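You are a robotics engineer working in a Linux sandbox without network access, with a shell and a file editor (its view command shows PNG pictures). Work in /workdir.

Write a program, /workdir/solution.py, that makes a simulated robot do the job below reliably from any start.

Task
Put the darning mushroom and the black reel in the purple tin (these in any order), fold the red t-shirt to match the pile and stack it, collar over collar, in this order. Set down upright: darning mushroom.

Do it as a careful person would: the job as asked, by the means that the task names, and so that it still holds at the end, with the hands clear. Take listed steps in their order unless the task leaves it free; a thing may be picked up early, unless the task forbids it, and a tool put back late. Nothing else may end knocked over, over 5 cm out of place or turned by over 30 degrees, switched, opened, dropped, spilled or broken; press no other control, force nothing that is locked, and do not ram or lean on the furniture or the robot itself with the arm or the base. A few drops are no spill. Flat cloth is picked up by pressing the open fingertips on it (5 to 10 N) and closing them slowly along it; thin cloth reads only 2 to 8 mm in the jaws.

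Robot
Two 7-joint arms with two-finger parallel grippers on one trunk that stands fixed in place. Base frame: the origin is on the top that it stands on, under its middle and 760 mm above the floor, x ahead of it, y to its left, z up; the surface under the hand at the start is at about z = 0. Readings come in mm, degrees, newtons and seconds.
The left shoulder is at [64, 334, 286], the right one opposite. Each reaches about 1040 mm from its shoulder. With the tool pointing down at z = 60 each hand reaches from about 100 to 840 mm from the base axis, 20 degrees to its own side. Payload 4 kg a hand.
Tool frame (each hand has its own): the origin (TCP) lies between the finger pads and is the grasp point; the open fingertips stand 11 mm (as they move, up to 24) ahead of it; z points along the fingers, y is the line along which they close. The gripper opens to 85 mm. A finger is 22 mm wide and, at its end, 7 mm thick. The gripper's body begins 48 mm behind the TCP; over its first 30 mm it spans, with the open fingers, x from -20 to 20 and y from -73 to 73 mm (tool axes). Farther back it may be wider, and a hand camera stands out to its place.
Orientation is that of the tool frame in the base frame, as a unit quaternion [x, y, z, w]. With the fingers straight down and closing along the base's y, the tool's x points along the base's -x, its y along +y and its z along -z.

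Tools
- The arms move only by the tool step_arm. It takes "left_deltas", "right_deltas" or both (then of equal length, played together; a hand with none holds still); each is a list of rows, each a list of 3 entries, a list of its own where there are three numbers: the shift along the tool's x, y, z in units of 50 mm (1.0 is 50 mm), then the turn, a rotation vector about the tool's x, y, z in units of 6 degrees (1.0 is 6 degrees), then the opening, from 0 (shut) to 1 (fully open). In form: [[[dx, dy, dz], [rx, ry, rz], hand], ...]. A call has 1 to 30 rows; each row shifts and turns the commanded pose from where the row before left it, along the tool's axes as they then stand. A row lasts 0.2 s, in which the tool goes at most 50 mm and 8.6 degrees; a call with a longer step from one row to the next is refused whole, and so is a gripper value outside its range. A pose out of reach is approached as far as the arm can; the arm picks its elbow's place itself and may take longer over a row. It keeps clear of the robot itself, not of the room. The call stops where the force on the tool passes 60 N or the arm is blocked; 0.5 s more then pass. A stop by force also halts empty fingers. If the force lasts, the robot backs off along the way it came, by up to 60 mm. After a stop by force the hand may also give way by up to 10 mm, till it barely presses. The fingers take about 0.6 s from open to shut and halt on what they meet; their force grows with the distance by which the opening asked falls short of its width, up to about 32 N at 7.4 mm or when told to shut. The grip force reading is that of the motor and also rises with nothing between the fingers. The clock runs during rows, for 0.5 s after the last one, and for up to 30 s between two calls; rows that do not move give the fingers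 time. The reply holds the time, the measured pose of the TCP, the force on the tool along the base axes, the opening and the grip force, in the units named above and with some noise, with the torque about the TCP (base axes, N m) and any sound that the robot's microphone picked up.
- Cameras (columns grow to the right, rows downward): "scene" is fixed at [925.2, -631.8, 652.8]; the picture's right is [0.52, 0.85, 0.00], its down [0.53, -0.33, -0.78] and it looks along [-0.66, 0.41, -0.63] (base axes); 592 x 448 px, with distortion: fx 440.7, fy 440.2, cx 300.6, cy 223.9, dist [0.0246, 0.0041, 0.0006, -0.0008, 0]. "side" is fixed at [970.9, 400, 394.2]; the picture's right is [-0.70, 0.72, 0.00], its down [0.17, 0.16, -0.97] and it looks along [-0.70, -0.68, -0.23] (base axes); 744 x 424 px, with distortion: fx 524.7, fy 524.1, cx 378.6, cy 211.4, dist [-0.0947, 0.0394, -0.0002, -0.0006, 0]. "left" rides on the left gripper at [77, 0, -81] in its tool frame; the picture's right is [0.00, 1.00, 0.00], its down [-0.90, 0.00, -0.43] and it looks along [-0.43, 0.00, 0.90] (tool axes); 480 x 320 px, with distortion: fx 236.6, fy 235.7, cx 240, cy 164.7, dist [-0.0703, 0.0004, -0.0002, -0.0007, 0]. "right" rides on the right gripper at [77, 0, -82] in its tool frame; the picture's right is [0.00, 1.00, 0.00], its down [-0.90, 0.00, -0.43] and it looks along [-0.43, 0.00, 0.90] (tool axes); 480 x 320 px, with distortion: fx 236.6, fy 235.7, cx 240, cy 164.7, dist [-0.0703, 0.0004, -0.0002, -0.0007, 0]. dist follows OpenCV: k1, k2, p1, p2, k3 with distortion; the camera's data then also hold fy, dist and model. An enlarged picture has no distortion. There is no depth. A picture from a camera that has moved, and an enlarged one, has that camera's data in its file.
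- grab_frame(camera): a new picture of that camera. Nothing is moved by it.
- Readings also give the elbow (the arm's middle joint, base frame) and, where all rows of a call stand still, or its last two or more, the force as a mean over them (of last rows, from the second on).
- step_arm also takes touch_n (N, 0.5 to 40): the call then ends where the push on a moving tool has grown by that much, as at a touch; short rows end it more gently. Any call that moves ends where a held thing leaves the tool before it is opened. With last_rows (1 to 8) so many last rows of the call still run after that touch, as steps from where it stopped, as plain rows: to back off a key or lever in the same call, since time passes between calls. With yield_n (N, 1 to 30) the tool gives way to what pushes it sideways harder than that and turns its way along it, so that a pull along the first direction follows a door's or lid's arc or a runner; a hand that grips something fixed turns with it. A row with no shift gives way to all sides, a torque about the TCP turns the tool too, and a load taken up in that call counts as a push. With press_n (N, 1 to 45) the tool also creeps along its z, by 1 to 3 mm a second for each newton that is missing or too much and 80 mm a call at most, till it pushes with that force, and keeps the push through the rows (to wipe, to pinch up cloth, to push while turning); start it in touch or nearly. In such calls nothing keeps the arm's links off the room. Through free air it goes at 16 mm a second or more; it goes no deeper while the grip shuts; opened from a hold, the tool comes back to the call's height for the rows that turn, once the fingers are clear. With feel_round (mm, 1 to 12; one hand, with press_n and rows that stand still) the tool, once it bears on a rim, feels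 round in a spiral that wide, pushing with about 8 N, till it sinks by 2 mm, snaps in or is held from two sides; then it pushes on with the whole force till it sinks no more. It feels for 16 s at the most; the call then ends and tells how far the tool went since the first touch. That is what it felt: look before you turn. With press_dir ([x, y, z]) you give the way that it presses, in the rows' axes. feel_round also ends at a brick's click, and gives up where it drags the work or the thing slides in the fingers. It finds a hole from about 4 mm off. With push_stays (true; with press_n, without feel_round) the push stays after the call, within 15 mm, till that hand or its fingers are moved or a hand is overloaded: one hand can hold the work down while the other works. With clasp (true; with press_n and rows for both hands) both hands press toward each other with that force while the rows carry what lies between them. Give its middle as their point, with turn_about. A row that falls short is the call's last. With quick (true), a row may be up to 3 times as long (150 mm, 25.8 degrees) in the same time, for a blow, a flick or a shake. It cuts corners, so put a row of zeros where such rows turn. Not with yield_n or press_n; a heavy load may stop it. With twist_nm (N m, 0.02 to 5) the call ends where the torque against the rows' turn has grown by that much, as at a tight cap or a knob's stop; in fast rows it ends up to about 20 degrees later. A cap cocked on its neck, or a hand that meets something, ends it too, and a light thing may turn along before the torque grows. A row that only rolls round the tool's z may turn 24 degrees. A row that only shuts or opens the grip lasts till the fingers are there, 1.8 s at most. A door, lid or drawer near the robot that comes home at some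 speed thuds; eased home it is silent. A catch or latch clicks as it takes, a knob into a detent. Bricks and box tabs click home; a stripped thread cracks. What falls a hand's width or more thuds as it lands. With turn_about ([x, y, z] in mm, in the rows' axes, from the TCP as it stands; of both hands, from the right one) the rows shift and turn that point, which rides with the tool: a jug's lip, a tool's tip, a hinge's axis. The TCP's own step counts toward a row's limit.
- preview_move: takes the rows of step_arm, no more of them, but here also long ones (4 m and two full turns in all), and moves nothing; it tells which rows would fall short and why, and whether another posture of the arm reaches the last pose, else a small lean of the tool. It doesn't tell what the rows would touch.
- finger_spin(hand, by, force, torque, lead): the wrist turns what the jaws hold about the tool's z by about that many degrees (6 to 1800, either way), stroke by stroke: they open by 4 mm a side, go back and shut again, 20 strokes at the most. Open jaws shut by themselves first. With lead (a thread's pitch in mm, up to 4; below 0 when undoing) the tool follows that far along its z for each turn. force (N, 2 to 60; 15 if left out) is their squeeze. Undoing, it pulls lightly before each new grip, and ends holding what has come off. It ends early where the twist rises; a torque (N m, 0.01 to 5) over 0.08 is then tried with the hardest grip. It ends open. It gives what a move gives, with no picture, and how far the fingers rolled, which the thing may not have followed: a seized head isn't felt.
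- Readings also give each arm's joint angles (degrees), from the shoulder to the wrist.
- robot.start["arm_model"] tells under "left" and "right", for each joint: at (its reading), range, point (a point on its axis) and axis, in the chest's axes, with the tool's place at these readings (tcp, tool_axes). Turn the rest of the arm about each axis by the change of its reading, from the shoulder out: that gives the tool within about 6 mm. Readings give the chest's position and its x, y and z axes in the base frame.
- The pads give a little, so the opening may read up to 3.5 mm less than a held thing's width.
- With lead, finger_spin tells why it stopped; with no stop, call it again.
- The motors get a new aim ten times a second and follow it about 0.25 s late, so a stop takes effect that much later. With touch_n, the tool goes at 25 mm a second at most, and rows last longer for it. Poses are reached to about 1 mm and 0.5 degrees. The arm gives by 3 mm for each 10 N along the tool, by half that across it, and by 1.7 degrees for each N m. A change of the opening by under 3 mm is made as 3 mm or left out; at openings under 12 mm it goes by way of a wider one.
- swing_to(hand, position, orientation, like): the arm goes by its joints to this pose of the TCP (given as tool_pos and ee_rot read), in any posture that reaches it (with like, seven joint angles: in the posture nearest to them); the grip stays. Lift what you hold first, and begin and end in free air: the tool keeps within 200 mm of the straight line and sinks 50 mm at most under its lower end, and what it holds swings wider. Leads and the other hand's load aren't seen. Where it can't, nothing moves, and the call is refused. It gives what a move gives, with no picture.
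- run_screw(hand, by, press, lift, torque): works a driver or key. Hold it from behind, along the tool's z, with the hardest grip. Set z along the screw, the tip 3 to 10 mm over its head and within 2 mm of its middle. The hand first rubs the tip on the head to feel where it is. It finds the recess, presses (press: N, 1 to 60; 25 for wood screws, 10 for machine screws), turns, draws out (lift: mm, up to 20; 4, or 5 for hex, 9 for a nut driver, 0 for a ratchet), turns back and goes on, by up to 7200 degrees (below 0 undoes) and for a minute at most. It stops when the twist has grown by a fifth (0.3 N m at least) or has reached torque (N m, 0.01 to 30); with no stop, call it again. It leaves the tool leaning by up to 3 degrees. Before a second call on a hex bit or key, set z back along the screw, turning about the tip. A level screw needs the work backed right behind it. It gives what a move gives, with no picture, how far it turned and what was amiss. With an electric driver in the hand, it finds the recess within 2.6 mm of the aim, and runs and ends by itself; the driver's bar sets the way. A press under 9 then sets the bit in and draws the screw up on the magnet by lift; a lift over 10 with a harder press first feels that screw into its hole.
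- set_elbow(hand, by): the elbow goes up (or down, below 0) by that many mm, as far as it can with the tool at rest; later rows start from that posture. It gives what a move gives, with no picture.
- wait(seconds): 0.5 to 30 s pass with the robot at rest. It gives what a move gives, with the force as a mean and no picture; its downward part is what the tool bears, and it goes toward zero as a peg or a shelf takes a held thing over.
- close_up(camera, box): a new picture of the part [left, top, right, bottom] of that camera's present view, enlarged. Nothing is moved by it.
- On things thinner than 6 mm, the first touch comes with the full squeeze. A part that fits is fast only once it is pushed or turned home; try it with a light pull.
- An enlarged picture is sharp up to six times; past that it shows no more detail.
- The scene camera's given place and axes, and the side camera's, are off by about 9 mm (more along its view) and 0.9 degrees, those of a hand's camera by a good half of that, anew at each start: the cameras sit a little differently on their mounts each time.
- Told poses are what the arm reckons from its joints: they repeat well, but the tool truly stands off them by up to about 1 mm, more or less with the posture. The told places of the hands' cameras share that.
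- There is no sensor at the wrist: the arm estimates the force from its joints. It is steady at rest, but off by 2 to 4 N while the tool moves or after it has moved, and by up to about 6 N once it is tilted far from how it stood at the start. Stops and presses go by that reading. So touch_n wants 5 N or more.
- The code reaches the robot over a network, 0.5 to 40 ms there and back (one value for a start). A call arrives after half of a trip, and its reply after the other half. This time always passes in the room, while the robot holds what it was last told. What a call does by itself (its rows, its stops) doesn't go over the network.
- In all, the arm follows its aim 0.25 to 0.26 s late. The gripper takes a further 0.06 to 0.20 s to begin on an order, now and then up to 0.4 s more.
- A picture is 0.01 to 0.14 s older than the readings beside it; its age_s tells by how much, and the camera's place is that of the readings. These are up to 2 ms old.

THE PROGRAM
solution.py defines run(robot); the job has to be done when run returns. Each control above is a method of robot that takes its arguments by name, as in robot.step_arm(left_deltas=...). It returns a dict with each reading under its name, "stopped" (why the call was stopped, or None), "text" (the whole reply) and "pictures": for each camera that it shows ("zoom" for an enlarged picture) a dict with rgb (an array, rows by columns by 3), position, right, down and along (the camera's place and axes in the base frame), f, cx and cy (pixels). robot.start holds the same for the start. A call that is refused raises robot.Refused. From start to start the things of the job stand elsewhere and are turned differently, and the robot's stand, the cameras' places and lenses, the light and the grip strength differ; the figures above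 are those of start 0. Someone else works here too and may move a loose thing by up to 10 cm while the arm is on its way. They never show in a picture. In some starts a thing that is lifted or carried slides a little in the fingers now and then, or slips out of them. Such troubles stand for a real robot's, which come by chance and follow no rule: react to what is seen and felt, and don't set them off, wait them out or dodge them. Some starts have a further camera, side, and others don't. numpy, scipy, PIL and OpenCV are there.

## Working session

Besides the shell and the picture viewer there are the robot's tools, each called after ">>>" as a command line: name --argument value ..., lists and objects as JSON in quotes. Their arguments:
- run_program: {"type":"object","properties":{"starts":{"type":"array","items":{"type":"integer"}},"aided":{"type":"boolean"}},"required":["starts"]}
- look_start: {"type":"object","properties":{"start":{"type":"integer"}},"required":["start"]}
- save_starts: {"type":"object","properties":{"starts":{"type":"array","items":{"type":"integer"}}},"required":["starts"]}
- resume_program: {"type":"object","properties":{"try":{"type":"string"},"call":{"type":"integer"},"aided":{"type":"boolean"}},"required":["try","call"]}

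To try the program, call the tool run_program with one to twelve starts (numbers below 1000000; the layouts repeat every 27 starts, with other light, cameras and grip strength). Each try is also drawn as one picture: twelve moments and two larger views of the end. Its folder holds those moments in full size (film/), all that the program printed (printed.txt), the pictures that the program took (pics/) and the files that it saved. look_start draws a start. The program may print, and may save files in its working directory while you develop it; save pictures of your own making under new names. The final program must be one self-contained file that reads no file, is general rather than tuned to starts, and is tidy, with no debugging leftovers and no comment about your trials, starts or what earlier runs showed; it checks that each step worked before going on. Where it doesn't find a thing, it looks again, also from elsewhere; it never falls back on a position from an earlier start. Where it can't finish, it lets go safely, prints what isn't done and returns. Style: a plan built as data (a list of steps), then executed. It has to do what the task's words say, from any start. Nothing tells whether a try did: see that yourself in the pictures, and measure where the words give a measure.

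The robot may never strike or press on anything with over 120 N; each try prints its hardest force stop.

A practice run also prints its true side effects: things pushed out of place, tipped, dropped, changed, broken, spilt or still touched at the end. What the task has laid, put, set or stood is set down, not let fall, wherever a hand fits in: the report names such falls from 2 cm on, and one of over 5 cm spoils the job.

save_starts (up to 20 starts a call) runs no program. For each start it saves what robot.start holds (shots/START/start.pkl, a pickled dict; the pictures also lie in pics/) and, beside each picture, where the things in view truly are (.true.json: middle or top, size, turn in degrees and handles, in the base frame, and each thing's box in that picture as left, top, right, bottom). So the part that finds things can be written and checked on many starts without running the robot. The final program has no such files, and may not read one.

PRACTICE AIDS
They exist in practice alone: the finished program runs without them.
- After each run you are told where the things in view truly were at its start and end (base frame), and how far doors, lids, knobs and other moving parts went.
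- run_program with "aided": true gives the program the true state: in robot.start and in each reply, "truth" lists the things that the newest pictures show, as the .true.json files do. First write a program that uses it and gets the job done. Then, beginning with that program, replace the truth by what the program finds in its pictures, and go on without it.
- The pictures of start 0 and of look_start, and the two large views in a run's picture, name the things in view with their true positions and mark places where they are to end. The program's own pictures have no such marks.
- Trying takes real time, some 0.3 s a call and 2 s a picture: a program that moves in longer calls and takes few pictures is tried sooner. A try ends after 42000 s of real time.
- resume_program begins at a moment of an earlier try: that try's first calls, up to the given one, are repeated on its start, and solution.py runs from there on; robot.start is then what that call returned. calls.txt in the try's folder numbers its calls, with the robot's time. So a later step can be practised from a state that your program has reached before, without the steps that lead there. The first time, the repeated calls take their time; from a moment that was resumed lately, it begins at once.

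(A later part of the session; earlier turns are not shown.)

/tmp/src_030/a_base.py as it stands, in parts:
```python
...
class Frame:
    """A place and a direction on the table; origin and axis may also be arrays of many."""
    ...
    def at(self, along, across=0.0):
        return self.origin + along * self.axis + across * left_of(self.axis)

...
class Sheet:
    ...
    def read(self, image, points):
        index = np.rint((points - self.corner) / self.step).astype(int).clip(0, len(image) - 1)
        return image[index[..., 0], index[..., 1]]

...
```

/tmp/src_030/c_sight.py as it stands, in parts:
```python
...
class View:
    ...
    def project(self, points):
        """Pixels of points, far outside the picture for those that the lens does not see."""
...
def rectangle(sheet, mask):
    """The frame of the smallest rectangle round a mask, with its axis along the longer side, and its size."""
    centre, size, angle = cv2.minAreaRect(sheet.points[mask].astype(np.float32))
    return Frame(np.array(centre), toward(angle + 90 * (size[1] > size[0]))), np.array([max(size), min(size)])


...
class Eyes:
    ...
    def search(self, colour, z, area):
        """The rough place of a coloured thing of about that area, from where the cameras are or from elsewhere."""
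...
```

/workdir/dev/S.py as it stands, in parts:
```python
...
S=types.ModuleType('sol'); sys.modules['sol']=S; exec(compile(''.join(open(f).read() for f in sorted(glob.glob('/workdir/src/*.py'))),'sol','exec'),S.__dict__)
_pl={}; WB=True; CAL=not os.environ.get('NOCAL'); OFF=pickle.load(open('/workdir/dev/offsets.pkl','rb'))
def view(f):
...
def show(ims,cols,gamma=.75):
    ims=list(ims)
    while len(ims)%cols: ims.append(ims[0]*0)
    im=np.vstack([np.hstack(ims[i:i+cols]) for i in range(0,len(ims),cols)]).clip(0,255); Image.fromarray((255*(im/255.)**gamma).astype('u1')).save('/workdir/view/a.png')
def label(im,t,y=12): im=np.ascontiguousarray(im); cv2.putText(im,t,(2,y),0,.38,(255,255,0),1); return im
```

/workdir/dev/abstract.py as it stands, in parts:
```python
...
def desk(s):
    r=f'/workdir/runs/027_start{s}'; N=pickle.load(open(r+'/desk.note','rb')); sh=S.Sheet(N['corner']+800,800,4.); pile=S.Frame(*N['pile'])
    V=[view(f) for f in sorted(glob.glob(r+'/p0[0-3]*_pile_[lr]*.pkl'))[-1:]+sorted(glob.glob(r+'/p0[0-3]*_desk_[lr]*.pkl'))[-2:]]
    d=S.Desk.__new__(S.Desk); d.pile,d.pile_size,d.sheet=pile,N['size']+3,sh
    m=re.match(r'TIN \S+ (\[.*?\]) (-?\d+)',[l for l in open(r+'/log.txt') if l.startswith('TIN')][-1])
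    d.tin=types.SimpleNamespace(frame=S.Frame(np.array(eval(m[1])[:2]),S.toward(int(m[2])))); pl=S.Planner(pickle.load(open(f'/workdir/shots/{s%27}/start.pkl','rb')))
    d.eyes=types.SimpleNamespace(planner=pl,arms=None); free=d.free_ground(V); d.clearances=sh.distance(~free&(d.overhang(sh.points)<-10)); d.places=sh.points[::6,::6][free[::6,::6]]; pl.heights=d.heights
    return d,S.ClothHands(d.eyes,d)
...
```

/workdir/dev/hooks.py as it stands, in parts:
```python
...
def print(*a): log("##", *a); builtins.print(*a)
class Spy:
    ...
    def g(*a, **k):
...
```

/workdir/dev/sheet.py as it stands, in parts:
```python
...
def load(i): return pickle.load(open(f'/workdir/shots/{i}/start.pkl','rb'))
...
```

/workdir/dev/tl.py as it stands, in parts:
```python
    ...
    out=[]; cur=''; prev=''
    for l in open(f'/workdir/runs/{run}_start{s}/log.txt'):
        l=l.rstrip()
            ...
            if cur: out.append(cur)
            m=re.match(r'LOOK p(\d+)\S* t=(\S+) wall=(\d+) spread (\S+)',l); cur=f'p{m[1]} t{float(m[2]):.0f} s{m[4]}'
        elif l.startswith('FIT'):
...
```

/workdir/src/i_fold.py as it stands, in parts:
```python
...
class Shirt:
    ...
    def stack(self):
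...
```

View /workdir/view/a.png

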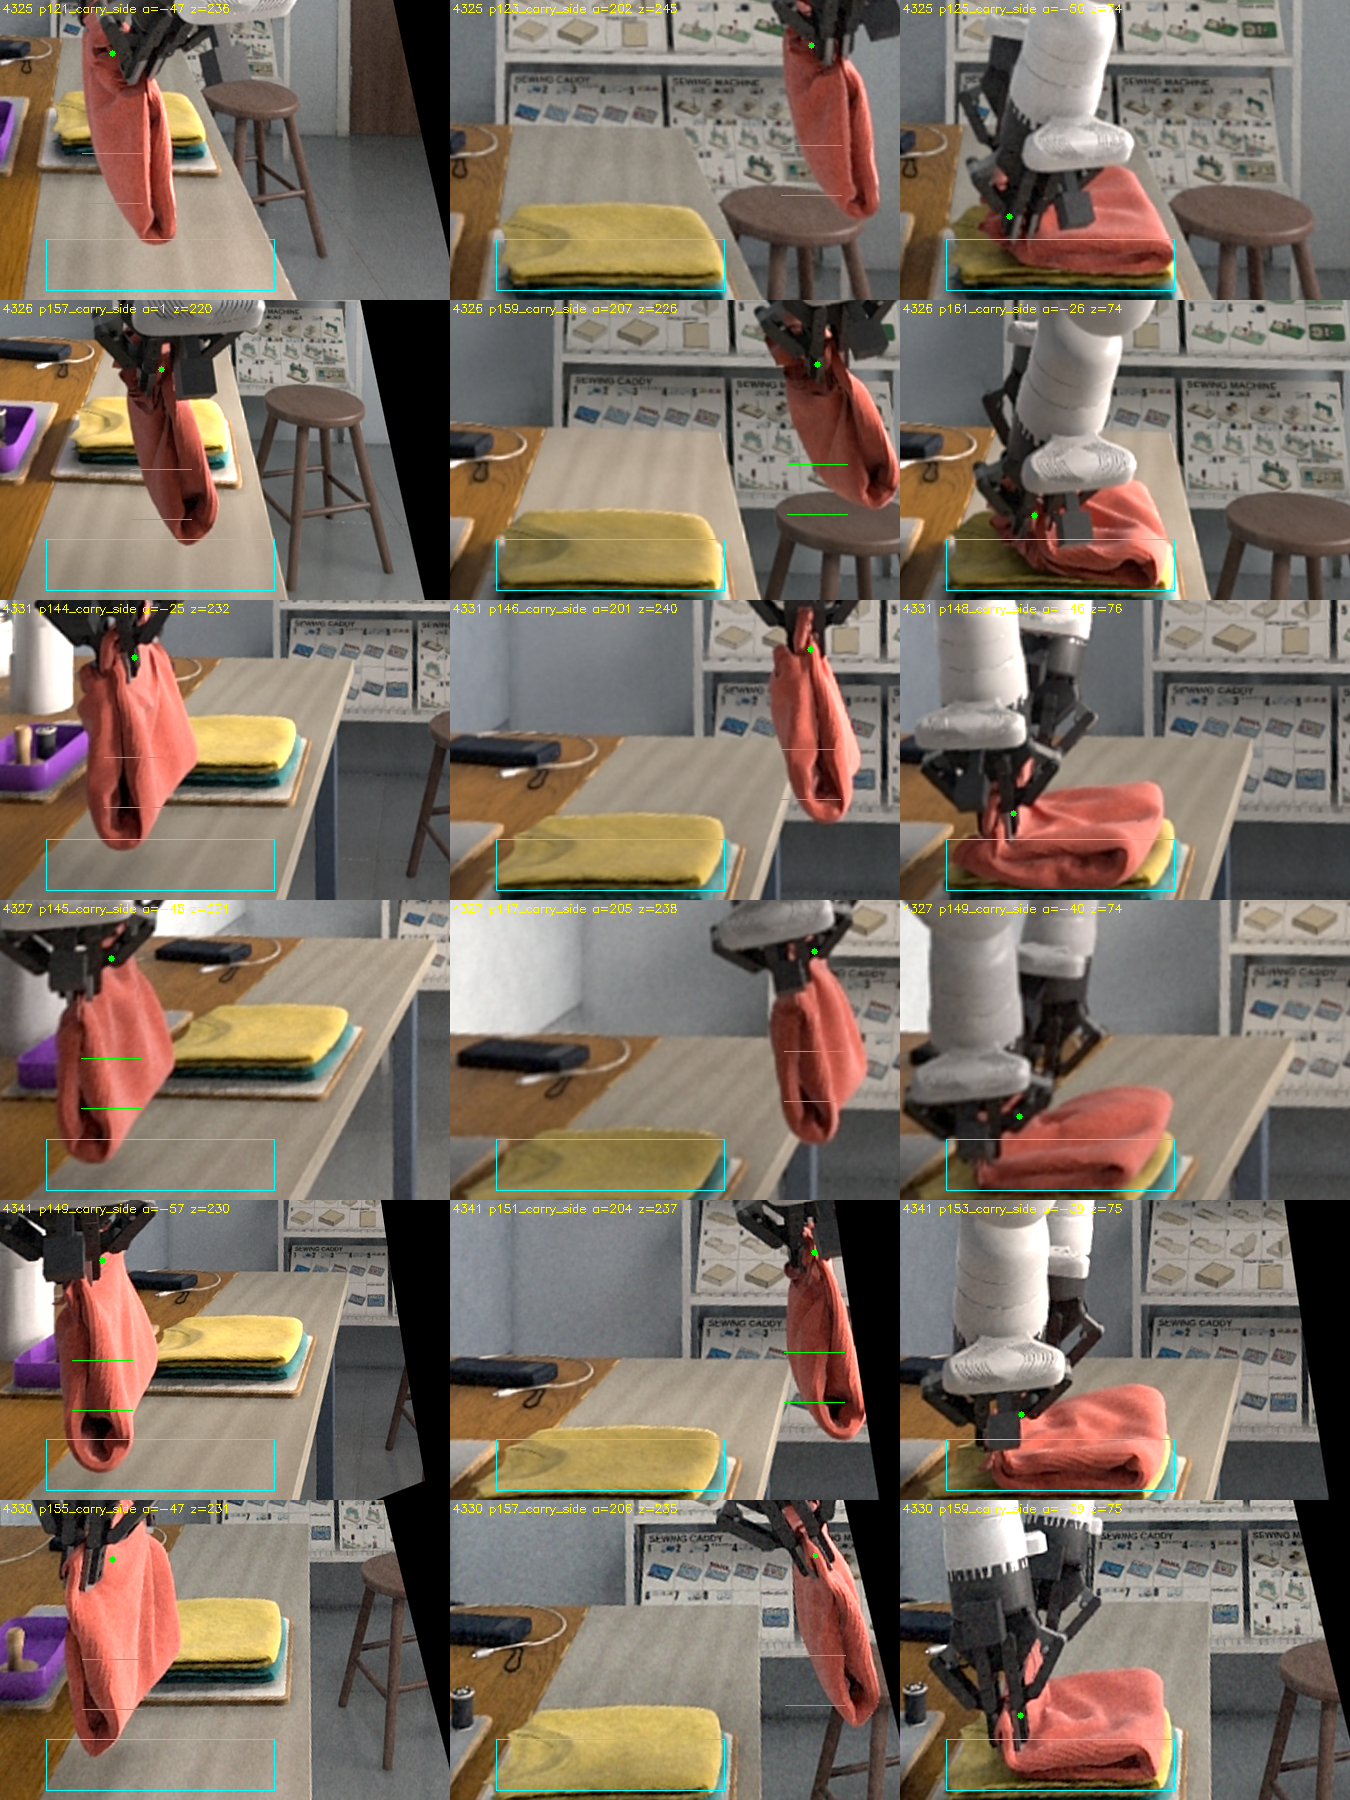

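```bash
cd /workdir; cat > /tmp/s6.py <<'EOF'
import sys; sys.path.insert(0,'/workdir/dev')
from S import *
import re
ims=[]
for rs in sys.argv[1:]:
    run,s=rs.split(':')
    fs=sorted(glob.glob(f'/workdir/runs/{run}_start{s}/p*.pkl'))
    d=pickle.load(open(f'/workdir/runs/{run}_start{s}/desk.note','rb')); pile=S.Frame(*d['pile'])
    log=open(f'/workdir/runs/{run}_start{s}/log.txt').read(); part=log[log.index('STEP stack'):]
    n0=int(re.search(r'LOOK p(\d+)',part).group(1))
    il=[i for i,f in enumerate(fs) if 'letgo_scene' in f and i>n0][0]
    nxt=[f for f in fs[il+1:] if '_scene' in f][:1]
    lk=re.findall(r'LOOK (p\S+)',part)[1]
    ls=[l for l in part.split('\n') if 'letgo t=' in l][:1]; print(run,s,re.sub(r' j\[.*?\]','',ls[0])[:150], re.findall(r'FOLDED \d+ (\[\[.*?\]\])',part)[1])
    for f in [fs[il],f'/workdir/runs/{run}_start{s}/'+lk]:
        v=view(f); px=225; g=np.stack(np.meshgrid(np.linspace(-170,170,px),np.linspace(-170,170,px),indexing='ij'),-1); P=pile.at(g[...,:1],g[...,1:])
        m=v.project(np.dstack([P,np.full((px,px),55)])).astype('f4'); im=cv2.remap(v.rgb,m,None,cv2.INTER_CUBIC); im=(im*min(3,130/np.percentile(im,75))).clip(0,255).astype('u1').copy()
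        cv2.rectangle(im,(int((170-94.5)/340*px),int((170-114.5)/340*px)),(int((170+94.5)/340*px),int((170+114.5)/340*px)),(255,255,255),1)
        ims.append(label(im,s+' '+os.path.basename(f)[:-4]))
show(ims,8,.8)
EOF
python3 /tmp/s6.py 031:4322 031:4325 031:4326 031:4321 031:4331 031:4330 031:4342 031:4327 031:4341 031:4343 031:4337 029:2166 029:2169 029:2170 029:2173 029:2182
```

```text
031 4322   . letgo t=842.4 n12 [92s] l [274 334 141 82 -3 -24] F[1 1 -2] g29.5 | r [303 185 138 82 0 -6] F[0 2 0] g30.4  [[-139, -110], [64, 103]]
031 4325   . letgo t=530.7 n11 [171s] l [277 338 139 -92 -8 -6] F[-2 -1 1] g29.6 | r [291 206 142 -70 -10 28] F[0 0 0] g29.9  [[-141, -101], [68, 97]]
031 4326   . letgo t=704.0 n12 [138s] l [297 356 138 -88 -8 0] F[-1 2 -1] g30.5 | r [307 222 142 -70 -12 34] F[-1 0 0] g30.5  [[-140, -114], [69, 102]]
031 4321   . letgo t=485.5 n12 [174s] l [290 353 139 -85 -8 -1] F[0 0 -1] g30.4 | r [285 220 141 -69 -11 28] F[-1 -1 0] g29.9  [[-130, -120], [80, 85]]
031 4331   . letgo t=642.0 n12 [114s] l [282 125 142 -87 -7 -18] F[1 -1 -2] g30.0 | r [296 3 143 -83 -3 24] F[1 -3 -2] g30.0  [[-138, -108], [78, 99]]
031 4330   . letgo t=593.1 n12 [130s] l [287 352 143 91 -7 -18] F[1 3 0] g30.0 | r [297 201 140 91 8 -6] F[-1 0 1] g30.0  [[-132, -96], [95, 99]]
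031 4342   . letgo t=770.0 n12 [115s] l [274 357 142 81 -3 -23] F[0 -2 0] g30.0 | r [293 207 137 81 -1 -6] F[0 0 -1] g29.6  [[-124, -103], [92, 97]]
031 4327   . letgo t=622.8 n11 [135s] l [289 338 139 -86 -8 -1] F[-1 -1 0] g29.6 | r [294 205 141 -70 -10 28] F[0 -3 -1] g30.4  [[-117, -95], [99, 100]]
031 4341   . letgo t=643.1 n12 [102s] l [291 359 139 -86 -8 5] F[0 -1 0] g29.9 | r [292 220 143 -70 -13 34] F[1 -2 0] g29.7  [[-120, -103], [101, 99]]
031 4343   . letgo t=591.4 n12 [141s] l [290 353 142 95 -6 -18] F[-1 -1 0] g29.6 | r [288 204 141 96 9 -5] F[-2 1 0] g30.4  [[-121, -94], [112, 101]]
031 4337   . letgo t=451.8 n12 [130s] l [310 -52 141 -44 18 -7] F[0 -1 -1] g30.1 | r [402 -133 140 -44 -13 13] F[0 1 2] g30.1  [[-111, -107], [110, 93]]
029 2166   . letgo t=522.4 n12 [116s] l [275 342 141 -94 -7 13] F[-1 -2 0] g30.3 | r [292 200 143 -70 -12 34] F[2 1 0] g30.0  [[-120, -83], [104, 121]]
029 2169   . letgo t=901.5 n12 [109s] l [317 -32 138 -46 8 -9] F[0 1 2] g30.0 | r [407 -120 139 -46 -16 17] F[1 0 0] g30.4  [[-117, -110], [98, 93]]
029 2170   . letgo t=776.7 n12 [121s] l [285 346 139 -80 -8 -1] F[3 0 0] g30.1 | r [287 213 143 -68 -13 33] F[-1 -1 -1] g30.1  [[-116, -103], [108, 96]]
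029 2173   . letgo t=639.7 n11 [132s] l [328 -53 142 -37 24 -8] F[0 0 -2] g29.9 | r [420 -143 139 -37 -9 7] F[2 1 0] g29.9  [[-115, -112], [104, 91]]
029 2182   . letgo t=745.5 n11 [106s] l [286 352 138 -90 -8 0] F[1 -1 -1] g29.9 | r [295 221 142 -69 -11 28] F[0 0 1] g30.4  [[-122, -104], [101, 88]]
```

View /workdir/view/a.png

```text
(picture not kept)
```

```bash
cd /workdir; grep -n "black reel in the tin: a hand" -B14 runs/031_start4330/log.txt | head -60 | cut -c1-260; echo ======; grep -n "^LOOK\|^CHOSE\|^##\|^STEP\|^VERDICT\|^FOLDED\|  ! \|^TRY" runs/031_start4340/log.txt | cut -c1-170 | head -80
```

```text
25-  . things t=29.8 swing [9s] r [259 236 364 122 -11 17] F[0 -1 -1] g35.0 j[56 32 -10 52 -12 85 58] like[61 32 0 52 0 86 61]
26-  . things t=30.7 n1 [4s] r [259 236 364 122 -11 17] F[0 -1 -1] g39.5 j[56 32 -10 52 -12 85 58] 
27-TIN p011_things_right.pkl [184, 241] -90 true None None
28-FIND p012_things_zright.pkl black reel True [225, 407] 0.91 true None None
29-FIND p013_things_zright.pkl darning mushroom True [188, 209] 0.85 true None None
30-  . approach t=34.5 swing [11s] r [225 412 180 92 0 26] F[1 0 0] g39.5 j[72 49 -4 57 -6 50 21] like[74 49 0 57 0 50 18]
31-  . approach t=35.8 n3 [4s] r [225 412 65 92 -1 12] F[0 -1 -1] g53.2 j[76 66 -1 36 -3 66 17] 
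32-FIND p014_approach_right.pkl black reel True [222, 412] 0.93 true None None
33-  . stow t=37.3 n4 [6s] r [222 417 19 92 -1 12] F[-1 0 0] g53.2 j[76 70 -1 37 -3 62 17] 
34-  . stow t=38.4 n1 [4s] r [222 417 19 92 -1 12] F[-1 0 0] g31.2 j[76 70 -1 36 -3 63 17] 
35-  . stow t=39.5 n1 [6s] r [222 417 19 92 -1 12] F[-1 0 0] g23.9 j[76 70 -1 36 -3 63 17] 
36-  . stow t=40.9 n10 [8s] r [221 413 68 92 -1 12] F[0 1 0] g23.9 j[76 66 -1 35 -3 67 17] 
37-  ! right hand out of reach, approached as far as the arm can: row 4 (row 4: the arm would meet the other arm; short by 17.0 mm and 0.0 degrees)
38-  trouble in stow a hand did not reach its pose
39:## stand the black reel in the tin: a hand did not reach its pose
--
43-  . recover t=47.3 n1 [5s] r [221 413 19 92 -1 12] F[0 0 1] g41.4 j[85 70 31 39 -36 65 29] 
44-  . recover t=48.2 n2 [4s] r [221 414 86 92 -1 12] F[0 0 -1] g41.4 j[84 66 31 35 -34 72 27] 
45-  ! right hand out of reach, approached as far as the arm can: row 2 (row 2: the arm would meet the other arm; short by 24.0 mm and 0.0 degrees)
46-  . things t=49.0 n2 [3s] r [220 413 86 92 -1 12] F[0 -1 -1] g41.4 j[84 66 31 35 -34 72 27] 
47-  ! right hand out of reach, approached as far as the arm can: row 1 (row 1: the arm would meet the other arm; short by 50.0 mm and 7.0 degrees)
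48-  . things t=51.5 swing [9s] r [244 246 367 93 -7 17] F[0 -1 -1] g41.4 j[62 31 -6 52 -10 84 26] like[65 31 0 51 0 85 28]
49-TIN p017_things_right.pkl [184, 241] -90 true None None
50-FIND p018_things_zright.pkl black reel True [222, 403] 0.9 true None None
51-FIND p019_things_zright.pkl darning mushroom True [185, 208] 0.86 true None None
52-  . approach t=54.3 swing [8s] r [221 408 180 93 -1 19] F[1 1 0] g42.2 j[74 54 -2 44 -4 64 18] like[75 54 0 44 0 64 17]
53-  . approach t=55.2 n3 [4s] r [222 407 114 93 -1 15] F[-1 0 0] g50.2 j[75 60 -2 42 -3 64 18] 
54-  ! right hand out of reach, approached as far as the arm can: row 2 (row 2: the arm would meet the other arm; short by 9.0 mm and 1.0 degrees)
55-  trouble in approach a hand did not reach its pose
56-  trouble in stow a hand did not reach its pose
57:## stand the black reel in the tin: a hand did not reach its pose
58-  . things t=56.4 n2 [5s] r [221 408 179 93 -1 22] F[0 0 -1] g52.8 j[74 51 -4 50 -4 57 19] 
59-  . things t=58.5 swing [8s] r [244 242 367 92 -7 17] F[1 0 -2] g52.8 j[61 31 -8 53 -8 84 25] like[65 31 0 53 0 84 28]
60-TIN p022_things_right.pkl [184, 241] -90 true None None
61-FIND p023_things_zright.pkl black reel True [222, 403] 0.9 true None None
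62-FIND p024_things_zright.pkl darning mushroom True [185, 208] 0.85 true None None
63-  ! swing refused right [222, 400, 203] [75, 54, 0, 44, 0, 64, 17] it found no way there; nothing moved
64-  PREVIEW 4 every row is in reach
65-  . approach t=64.4 n8 [17s] r [222 408 181 92 0 19] F[0 0 -1] g52.8 j[61 60 -49 43 42 70 0] 
66-  . approach t=65.5 n3 [5s] r [222 408 107 93 -1 14] F[0 1 -1] g52.8 j[64 67 -46 39 42 70 2] 
67-  ! right hand out of reach, approached as far as the arm can: row 3 (row 3: the arm would meet the other arm; short by 38.0 mm and 2.0 degrees)
68-  trouble in approach a hand did not reach its pose
69-  trouble in stow a hand did not reach its pose
70:## stand the black reel in the tin: a hand did not reach its pose
71-  . recover t=67.0 n1 [5s] r [221 408 110 93 -1 14] F[0 1 -1] g52.8 j[64 67 -46 39 42 70 2] 
72-  . things t=68.1 n2 [4s] r [221 407 179 92 0 22] F[0 0 -2] g52.8 j[59 59 -50 49 42 64 -2] 
73-  . things t=71.5 swing [9s] r [245 242 366 93 -7 17] F[0 0 -2] g52.8 j[62 31 -6 53 -10 84 26] like[65 31 0 53 0 84 28]
74-TIN p027_things_right.pkl [184, 241] -90 true None None
75-FIND p028_things_zright.pkl black reel True [222, 403] 0.91 true None None
76-FIND p029_things_zright.pkl darning mushroom True [185, 208] 0.85 true None None
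77-  . approach t=74.3 swing [8s] r [222 408 179 92 -1 19] F[1 0 -1] g52.8 j[74 54 -3 43 -3 65 18] like[75 54 0 44 0 64 17]
78-  . approach t=75.2 n3 [3s] r [221 408 114 92 0 15] F[-1 0 0] g52.8 j[75 60 -2 42 -2 64 17] 
79-  ! right hand out of reach, approached as far as the arm can: row 2 (row 2: the arm would meet the other arm; short by 9.0 mm and 1.0 degrees)
80-  trouble in approach a hand did not reach its pose
81-  trouble in stow a hand did not reach its pose
82:## stand the black reel in the tin: a hand did not reach its pose
83-  . things t=76.2 n2 [4s] r [221 407 179 92 0 22] F[1 0 -1] g52.8 j[73 51 -4 50 -3 58 18] 
84-  . things t=78.3 swing [8s] r [244 241 366 93 -7 17] F[1 0 -2] g52.8 j[60 31 -9 53 -8 84 25] like[65 31 0 53 0 84 28]
85-TIN p032_things_right.pkl [184, 241] -90 true None None
86-FIND p033_things_zright.pkl black reel True [222, 403] 0.92 true None None
======
20:  ! stopped in row 18 (left hand): the force on the tool changed by as much as was asked; the commanded pose now lies on the row's line, as far along as the tool got
40:  ! stopped in row 18 (left hand): the force on the tool changed by as much as was asked; the commanded pose now lies on the row's line, as far along as the tool got
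55:LOOK p024_look_right.pkl t=105.2 wall=1462 spread 0.19 truth None None None
57:CHOSE None cpu 0.0
58:TRY drags
59:CHOSE cost 4.0 span 0 right [582, -331] in -54 -> [631, -99, 10] stroke 70 cpu 0.1
78:LOOK p031_look_right.pkl t=140.4 wall=2776 spread 0.58 truth None None None
80:CHOSE cost 8.8 span 470 left [628, -108] in -65 -> [384, -327, 14] right [347, -473] in 79 -> [686, -687, 15] stroke -140 cpu 0.6
90:  ! stopped in row 7 (right hand): the force on the tool changed by as much as was asked; the commanded pose now lies on the row's line, as far along as the tool got
93:  ! stopped in row 2 (right hand): the force on the tool changed by as much as was asked; the commanded pose now lies on the row's line, as far along as the tool got
107:LOOK p041_look_right.pkl t=186.1 wall=3459 spread 0.68 truth None None None
110:TRY relayings
111:CHOSE cost 8.2 span 460 left [385, -325] in 20 -> [315, -331, 16] right [824, -403] in 139 -> [611, -683, 13] stroke -140 cpu 0.3
135:LOOK p052_look_right.pkl t=227.5 wall=4050 spread 0.69 truth None None None
137:TRY relayings
138:CHOSE cost 4.4 span 292 left [596, -230] in -143 -> [346, -419, 16] right [759, -447] in -143 -> [533, -643, 18] stroke -140 cpu 0.5
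163:LOOK p063_look_right.pkl t=272.7 wall=4729 spread 0.97 truth None None None
166:VERDICT True doubts 0 rough 0.56 (mean 0.5 p96 3 ridges 0.19) side 0.1 end 6.8 least 5.4
167:STEP fold_side 1
170:LOOK p066_look_right.pkl t=286.4 wall=4786 spread 0.97 truth None None None
171:CHOSE None cpu 0.1
172:CHOSE cost 13.6 span 0 right [509, -163] in -85 -> [658, -340, 23] stroke -50 cpu 0.1
181:  ! stopped in row 7 (right hand): the force on the tool changed by as much as was asked; the commanded pose now lies on the row's line, as far along as the tool got
188:  ! stopped in row 3 (right hand): the force on the tool changed by as much as was asked; the commanded pose now lies on the row's line, as far along as the tool got
195:  ! stopped in row 3 (right hand): the force on the tool changed by as much as was asked; the commanded pose now lies on the row's line, as far along as the tool got
203:## fold in the shirt's left side: the cloth does not come into the fingers
206:STEP fold_side 1
210:LOOK p071_look_right.pkl t=327.5 wall=5482 spread 0.95 truth None None None
211:CHOSE cost 6.9 span 0 left [330, -421] in -15 -> [386, -499, 26] right [512, -207] in -50 -> [616, -331, 23] stroke -50 cpu 0.6
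221:  ! stopped in row 7 (right hand): the force on the tool changed by as much as was asked; the commanded pose now lies on the row's line, as far along as the tool got
224:  ! stopped in row 3 (right hand): the force on the tool changed by as much as was asked; the commanded pose now lies on the row's line, as far along as the tool got
235:LOOK p081_look_right.pkl t=364.9 wall=6159 spread 0.77 truth None None None
236:STEP fold_side -1
239:LOOK p083_look_right.pkl t=370.3 wall=6185 spread 0.77 truth None None None
240:CHOSE None cpu 0.0
241:CHOSE cost 2.2 span 0 right [797, -494] in 130 -> [643, -298, 27] stroke 130 cpu 0.0
260:LOOK p090_look_right.pkl t=399.9 wall=6622 spread 0.58 truth None None None
261:CHOSE None cpu 0.0
262:CHOSE cost 0.1 span 0 right [474, -592] in 130 -> [460, -574, 16] stroke 130 cpu 0.0
270:  ! stopped in row 7 (right hand): the force on the tool changed by as much as was asked; the commanded pose now lies on the row's line, as far along as the tool got
280:LOOK p096_look_right.pkl t=431.9 wall=7138 spread 0.56 truth None None None
281:STEP halve
283:LOOK p097_look_right.pkl t=433.6 wall=7146 spread 0.55 truth None None None
284:FOLDED 430 [[-3, -100], [437, 108]] pile [[-441, -464], [10, -226]] area 833 ridges 0.45
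286:CHOSE cost 4.3 span 0 left [641, -246] in -139 -> [439, -431, 30] right [729, -345] in -139 -> [522, -530, 24] stroke -139 cpu 0.3
308:LOOK p109_look_right.pkl t=472.8 wall=8034 spread 0.29 truth None None None
309:FOLDED 229 [[36, -106], [257, 113]] pile [[-400, -441], [-166, -221]] area 443 ridges 0.53
310:## fold the shirt's upper half down: the folded shirt is not of the pile's size
313:LOOK p112_look_right.pkl t=475.6 wall=8046 spread 0.31 truth None None None
315:CHOSE None cpu 0.0
316:TRY drags
317:CHOSE cost 5.0 span 0 right [519, -316] in -84 -> [631, -99, 10] stroke 70 cpu 0.1
326:  ! stopped in row 7 (right hand): the force on the tool changed by as much as was asked; the commanded pose now lies on the row's line, as far along as the tool got
337:LOOK p118_look_right.pkl t=509.0 wall=8892 spread 0.29 truth None None None
339:CHOSE cost 10.3 span 470 left [639, -111] in -67 -> [384, -327, 15] right [565, -403] in 92 -> [686, -687, 16] stroke -140 cpu 1.2
349:  ! stopped in row 7 (left hand): the force on the tool changed by as much as was asked; the commanded pose now lies on the row's line, as far along as the tool got
351:  ! stopped in row 3 (left hand): the force on the tool changed by as much as was asked; the commanded pose now lies on the row's line, as far along as the tool got
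358:  ! stopped in row 4 (left hand): the held thing left the tool; the commanded pose is now the measured one
361:## spread the shirt face down: stopped in row 4 (left hand): the held thing left the tool; the commanded pose is now the measured one
371:LOOK p125_look_right.pkl t=552.7 wall=9799 spread 0.30 truth None None None
373:CHOSE None cpu 0.0
374:TRY drags
375:CHOSE cost 5.7 span 0 right [613, -385] in 152 -> [631, -99, 10] stroke 70 cpu 0.1
394:LOOK p132_look_right.pkl t=589.4 wall=10584 spread 0.34 truth None None None
396:CHOSE cost 5.8 span 470 left [633, -107] in -75 -> [384, -327, 15] right [488, -447] in 77 -> [686, -687, 13] stroke -140 cpu 0.9
406:  ! stopped in row 7 (left hand): the force on the tool changed by as much as was asked; the commanded pose now lies on the row's line, as far along as the tool got
408:  ! stopped in row 3 (left hand): the force on the tool changed by as much as was asked; the commanded pose now lies on the row's line, as far along as the tool got
425:LOOK p143_look_right.pkl t=635.6 wall=11412 spread 0.35 truth None None None
427:CHOSE cost 7.3 span 470 left [444, -343] in -119 -> [384, -327, 13] right [716, -539] in -167 -> [686, -687, 13] stroke -140 cpu 1.4
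451:LOOK p153_look_right.pkl t=689.0 wall=12136 spread 0.28 truth None None None
453:CHOSE None cpu 0.1
454:TRY drags
455:CHOSE cost 5.2 span 0 right [639, -499] in -161 -> [631, -99, 10] stroke 70 cpu 0.2
474:LOOK p159_look_right.pkl t=727.4 wall=12626 spread 0.44 truth None None None
476:CHOSE cost 10.2 span 470 left [628, -117] in -114 -> [759, -203, 22] right [396, -517] in -11 -> [840, -666, 21] stroke 10 cpu 0.9
486:  ! stopped in row 7 (left hand): the force on the tool changed by as much as was asked; the commanded pose now lies on the row's line, as far along as the tool got
488:  ! stopped in row 3 (left hand): the force on the tool changed by as much as was asked; the commanded pose now lies on the row's line, as far along as the tool got
499:## spread the shirt face down: the shirt does not come to lie flat
504:## spread the shirt face down: the shirt does not come to lie flat
505:## spread the shirt face down: the shirt does not come to lie flat
```

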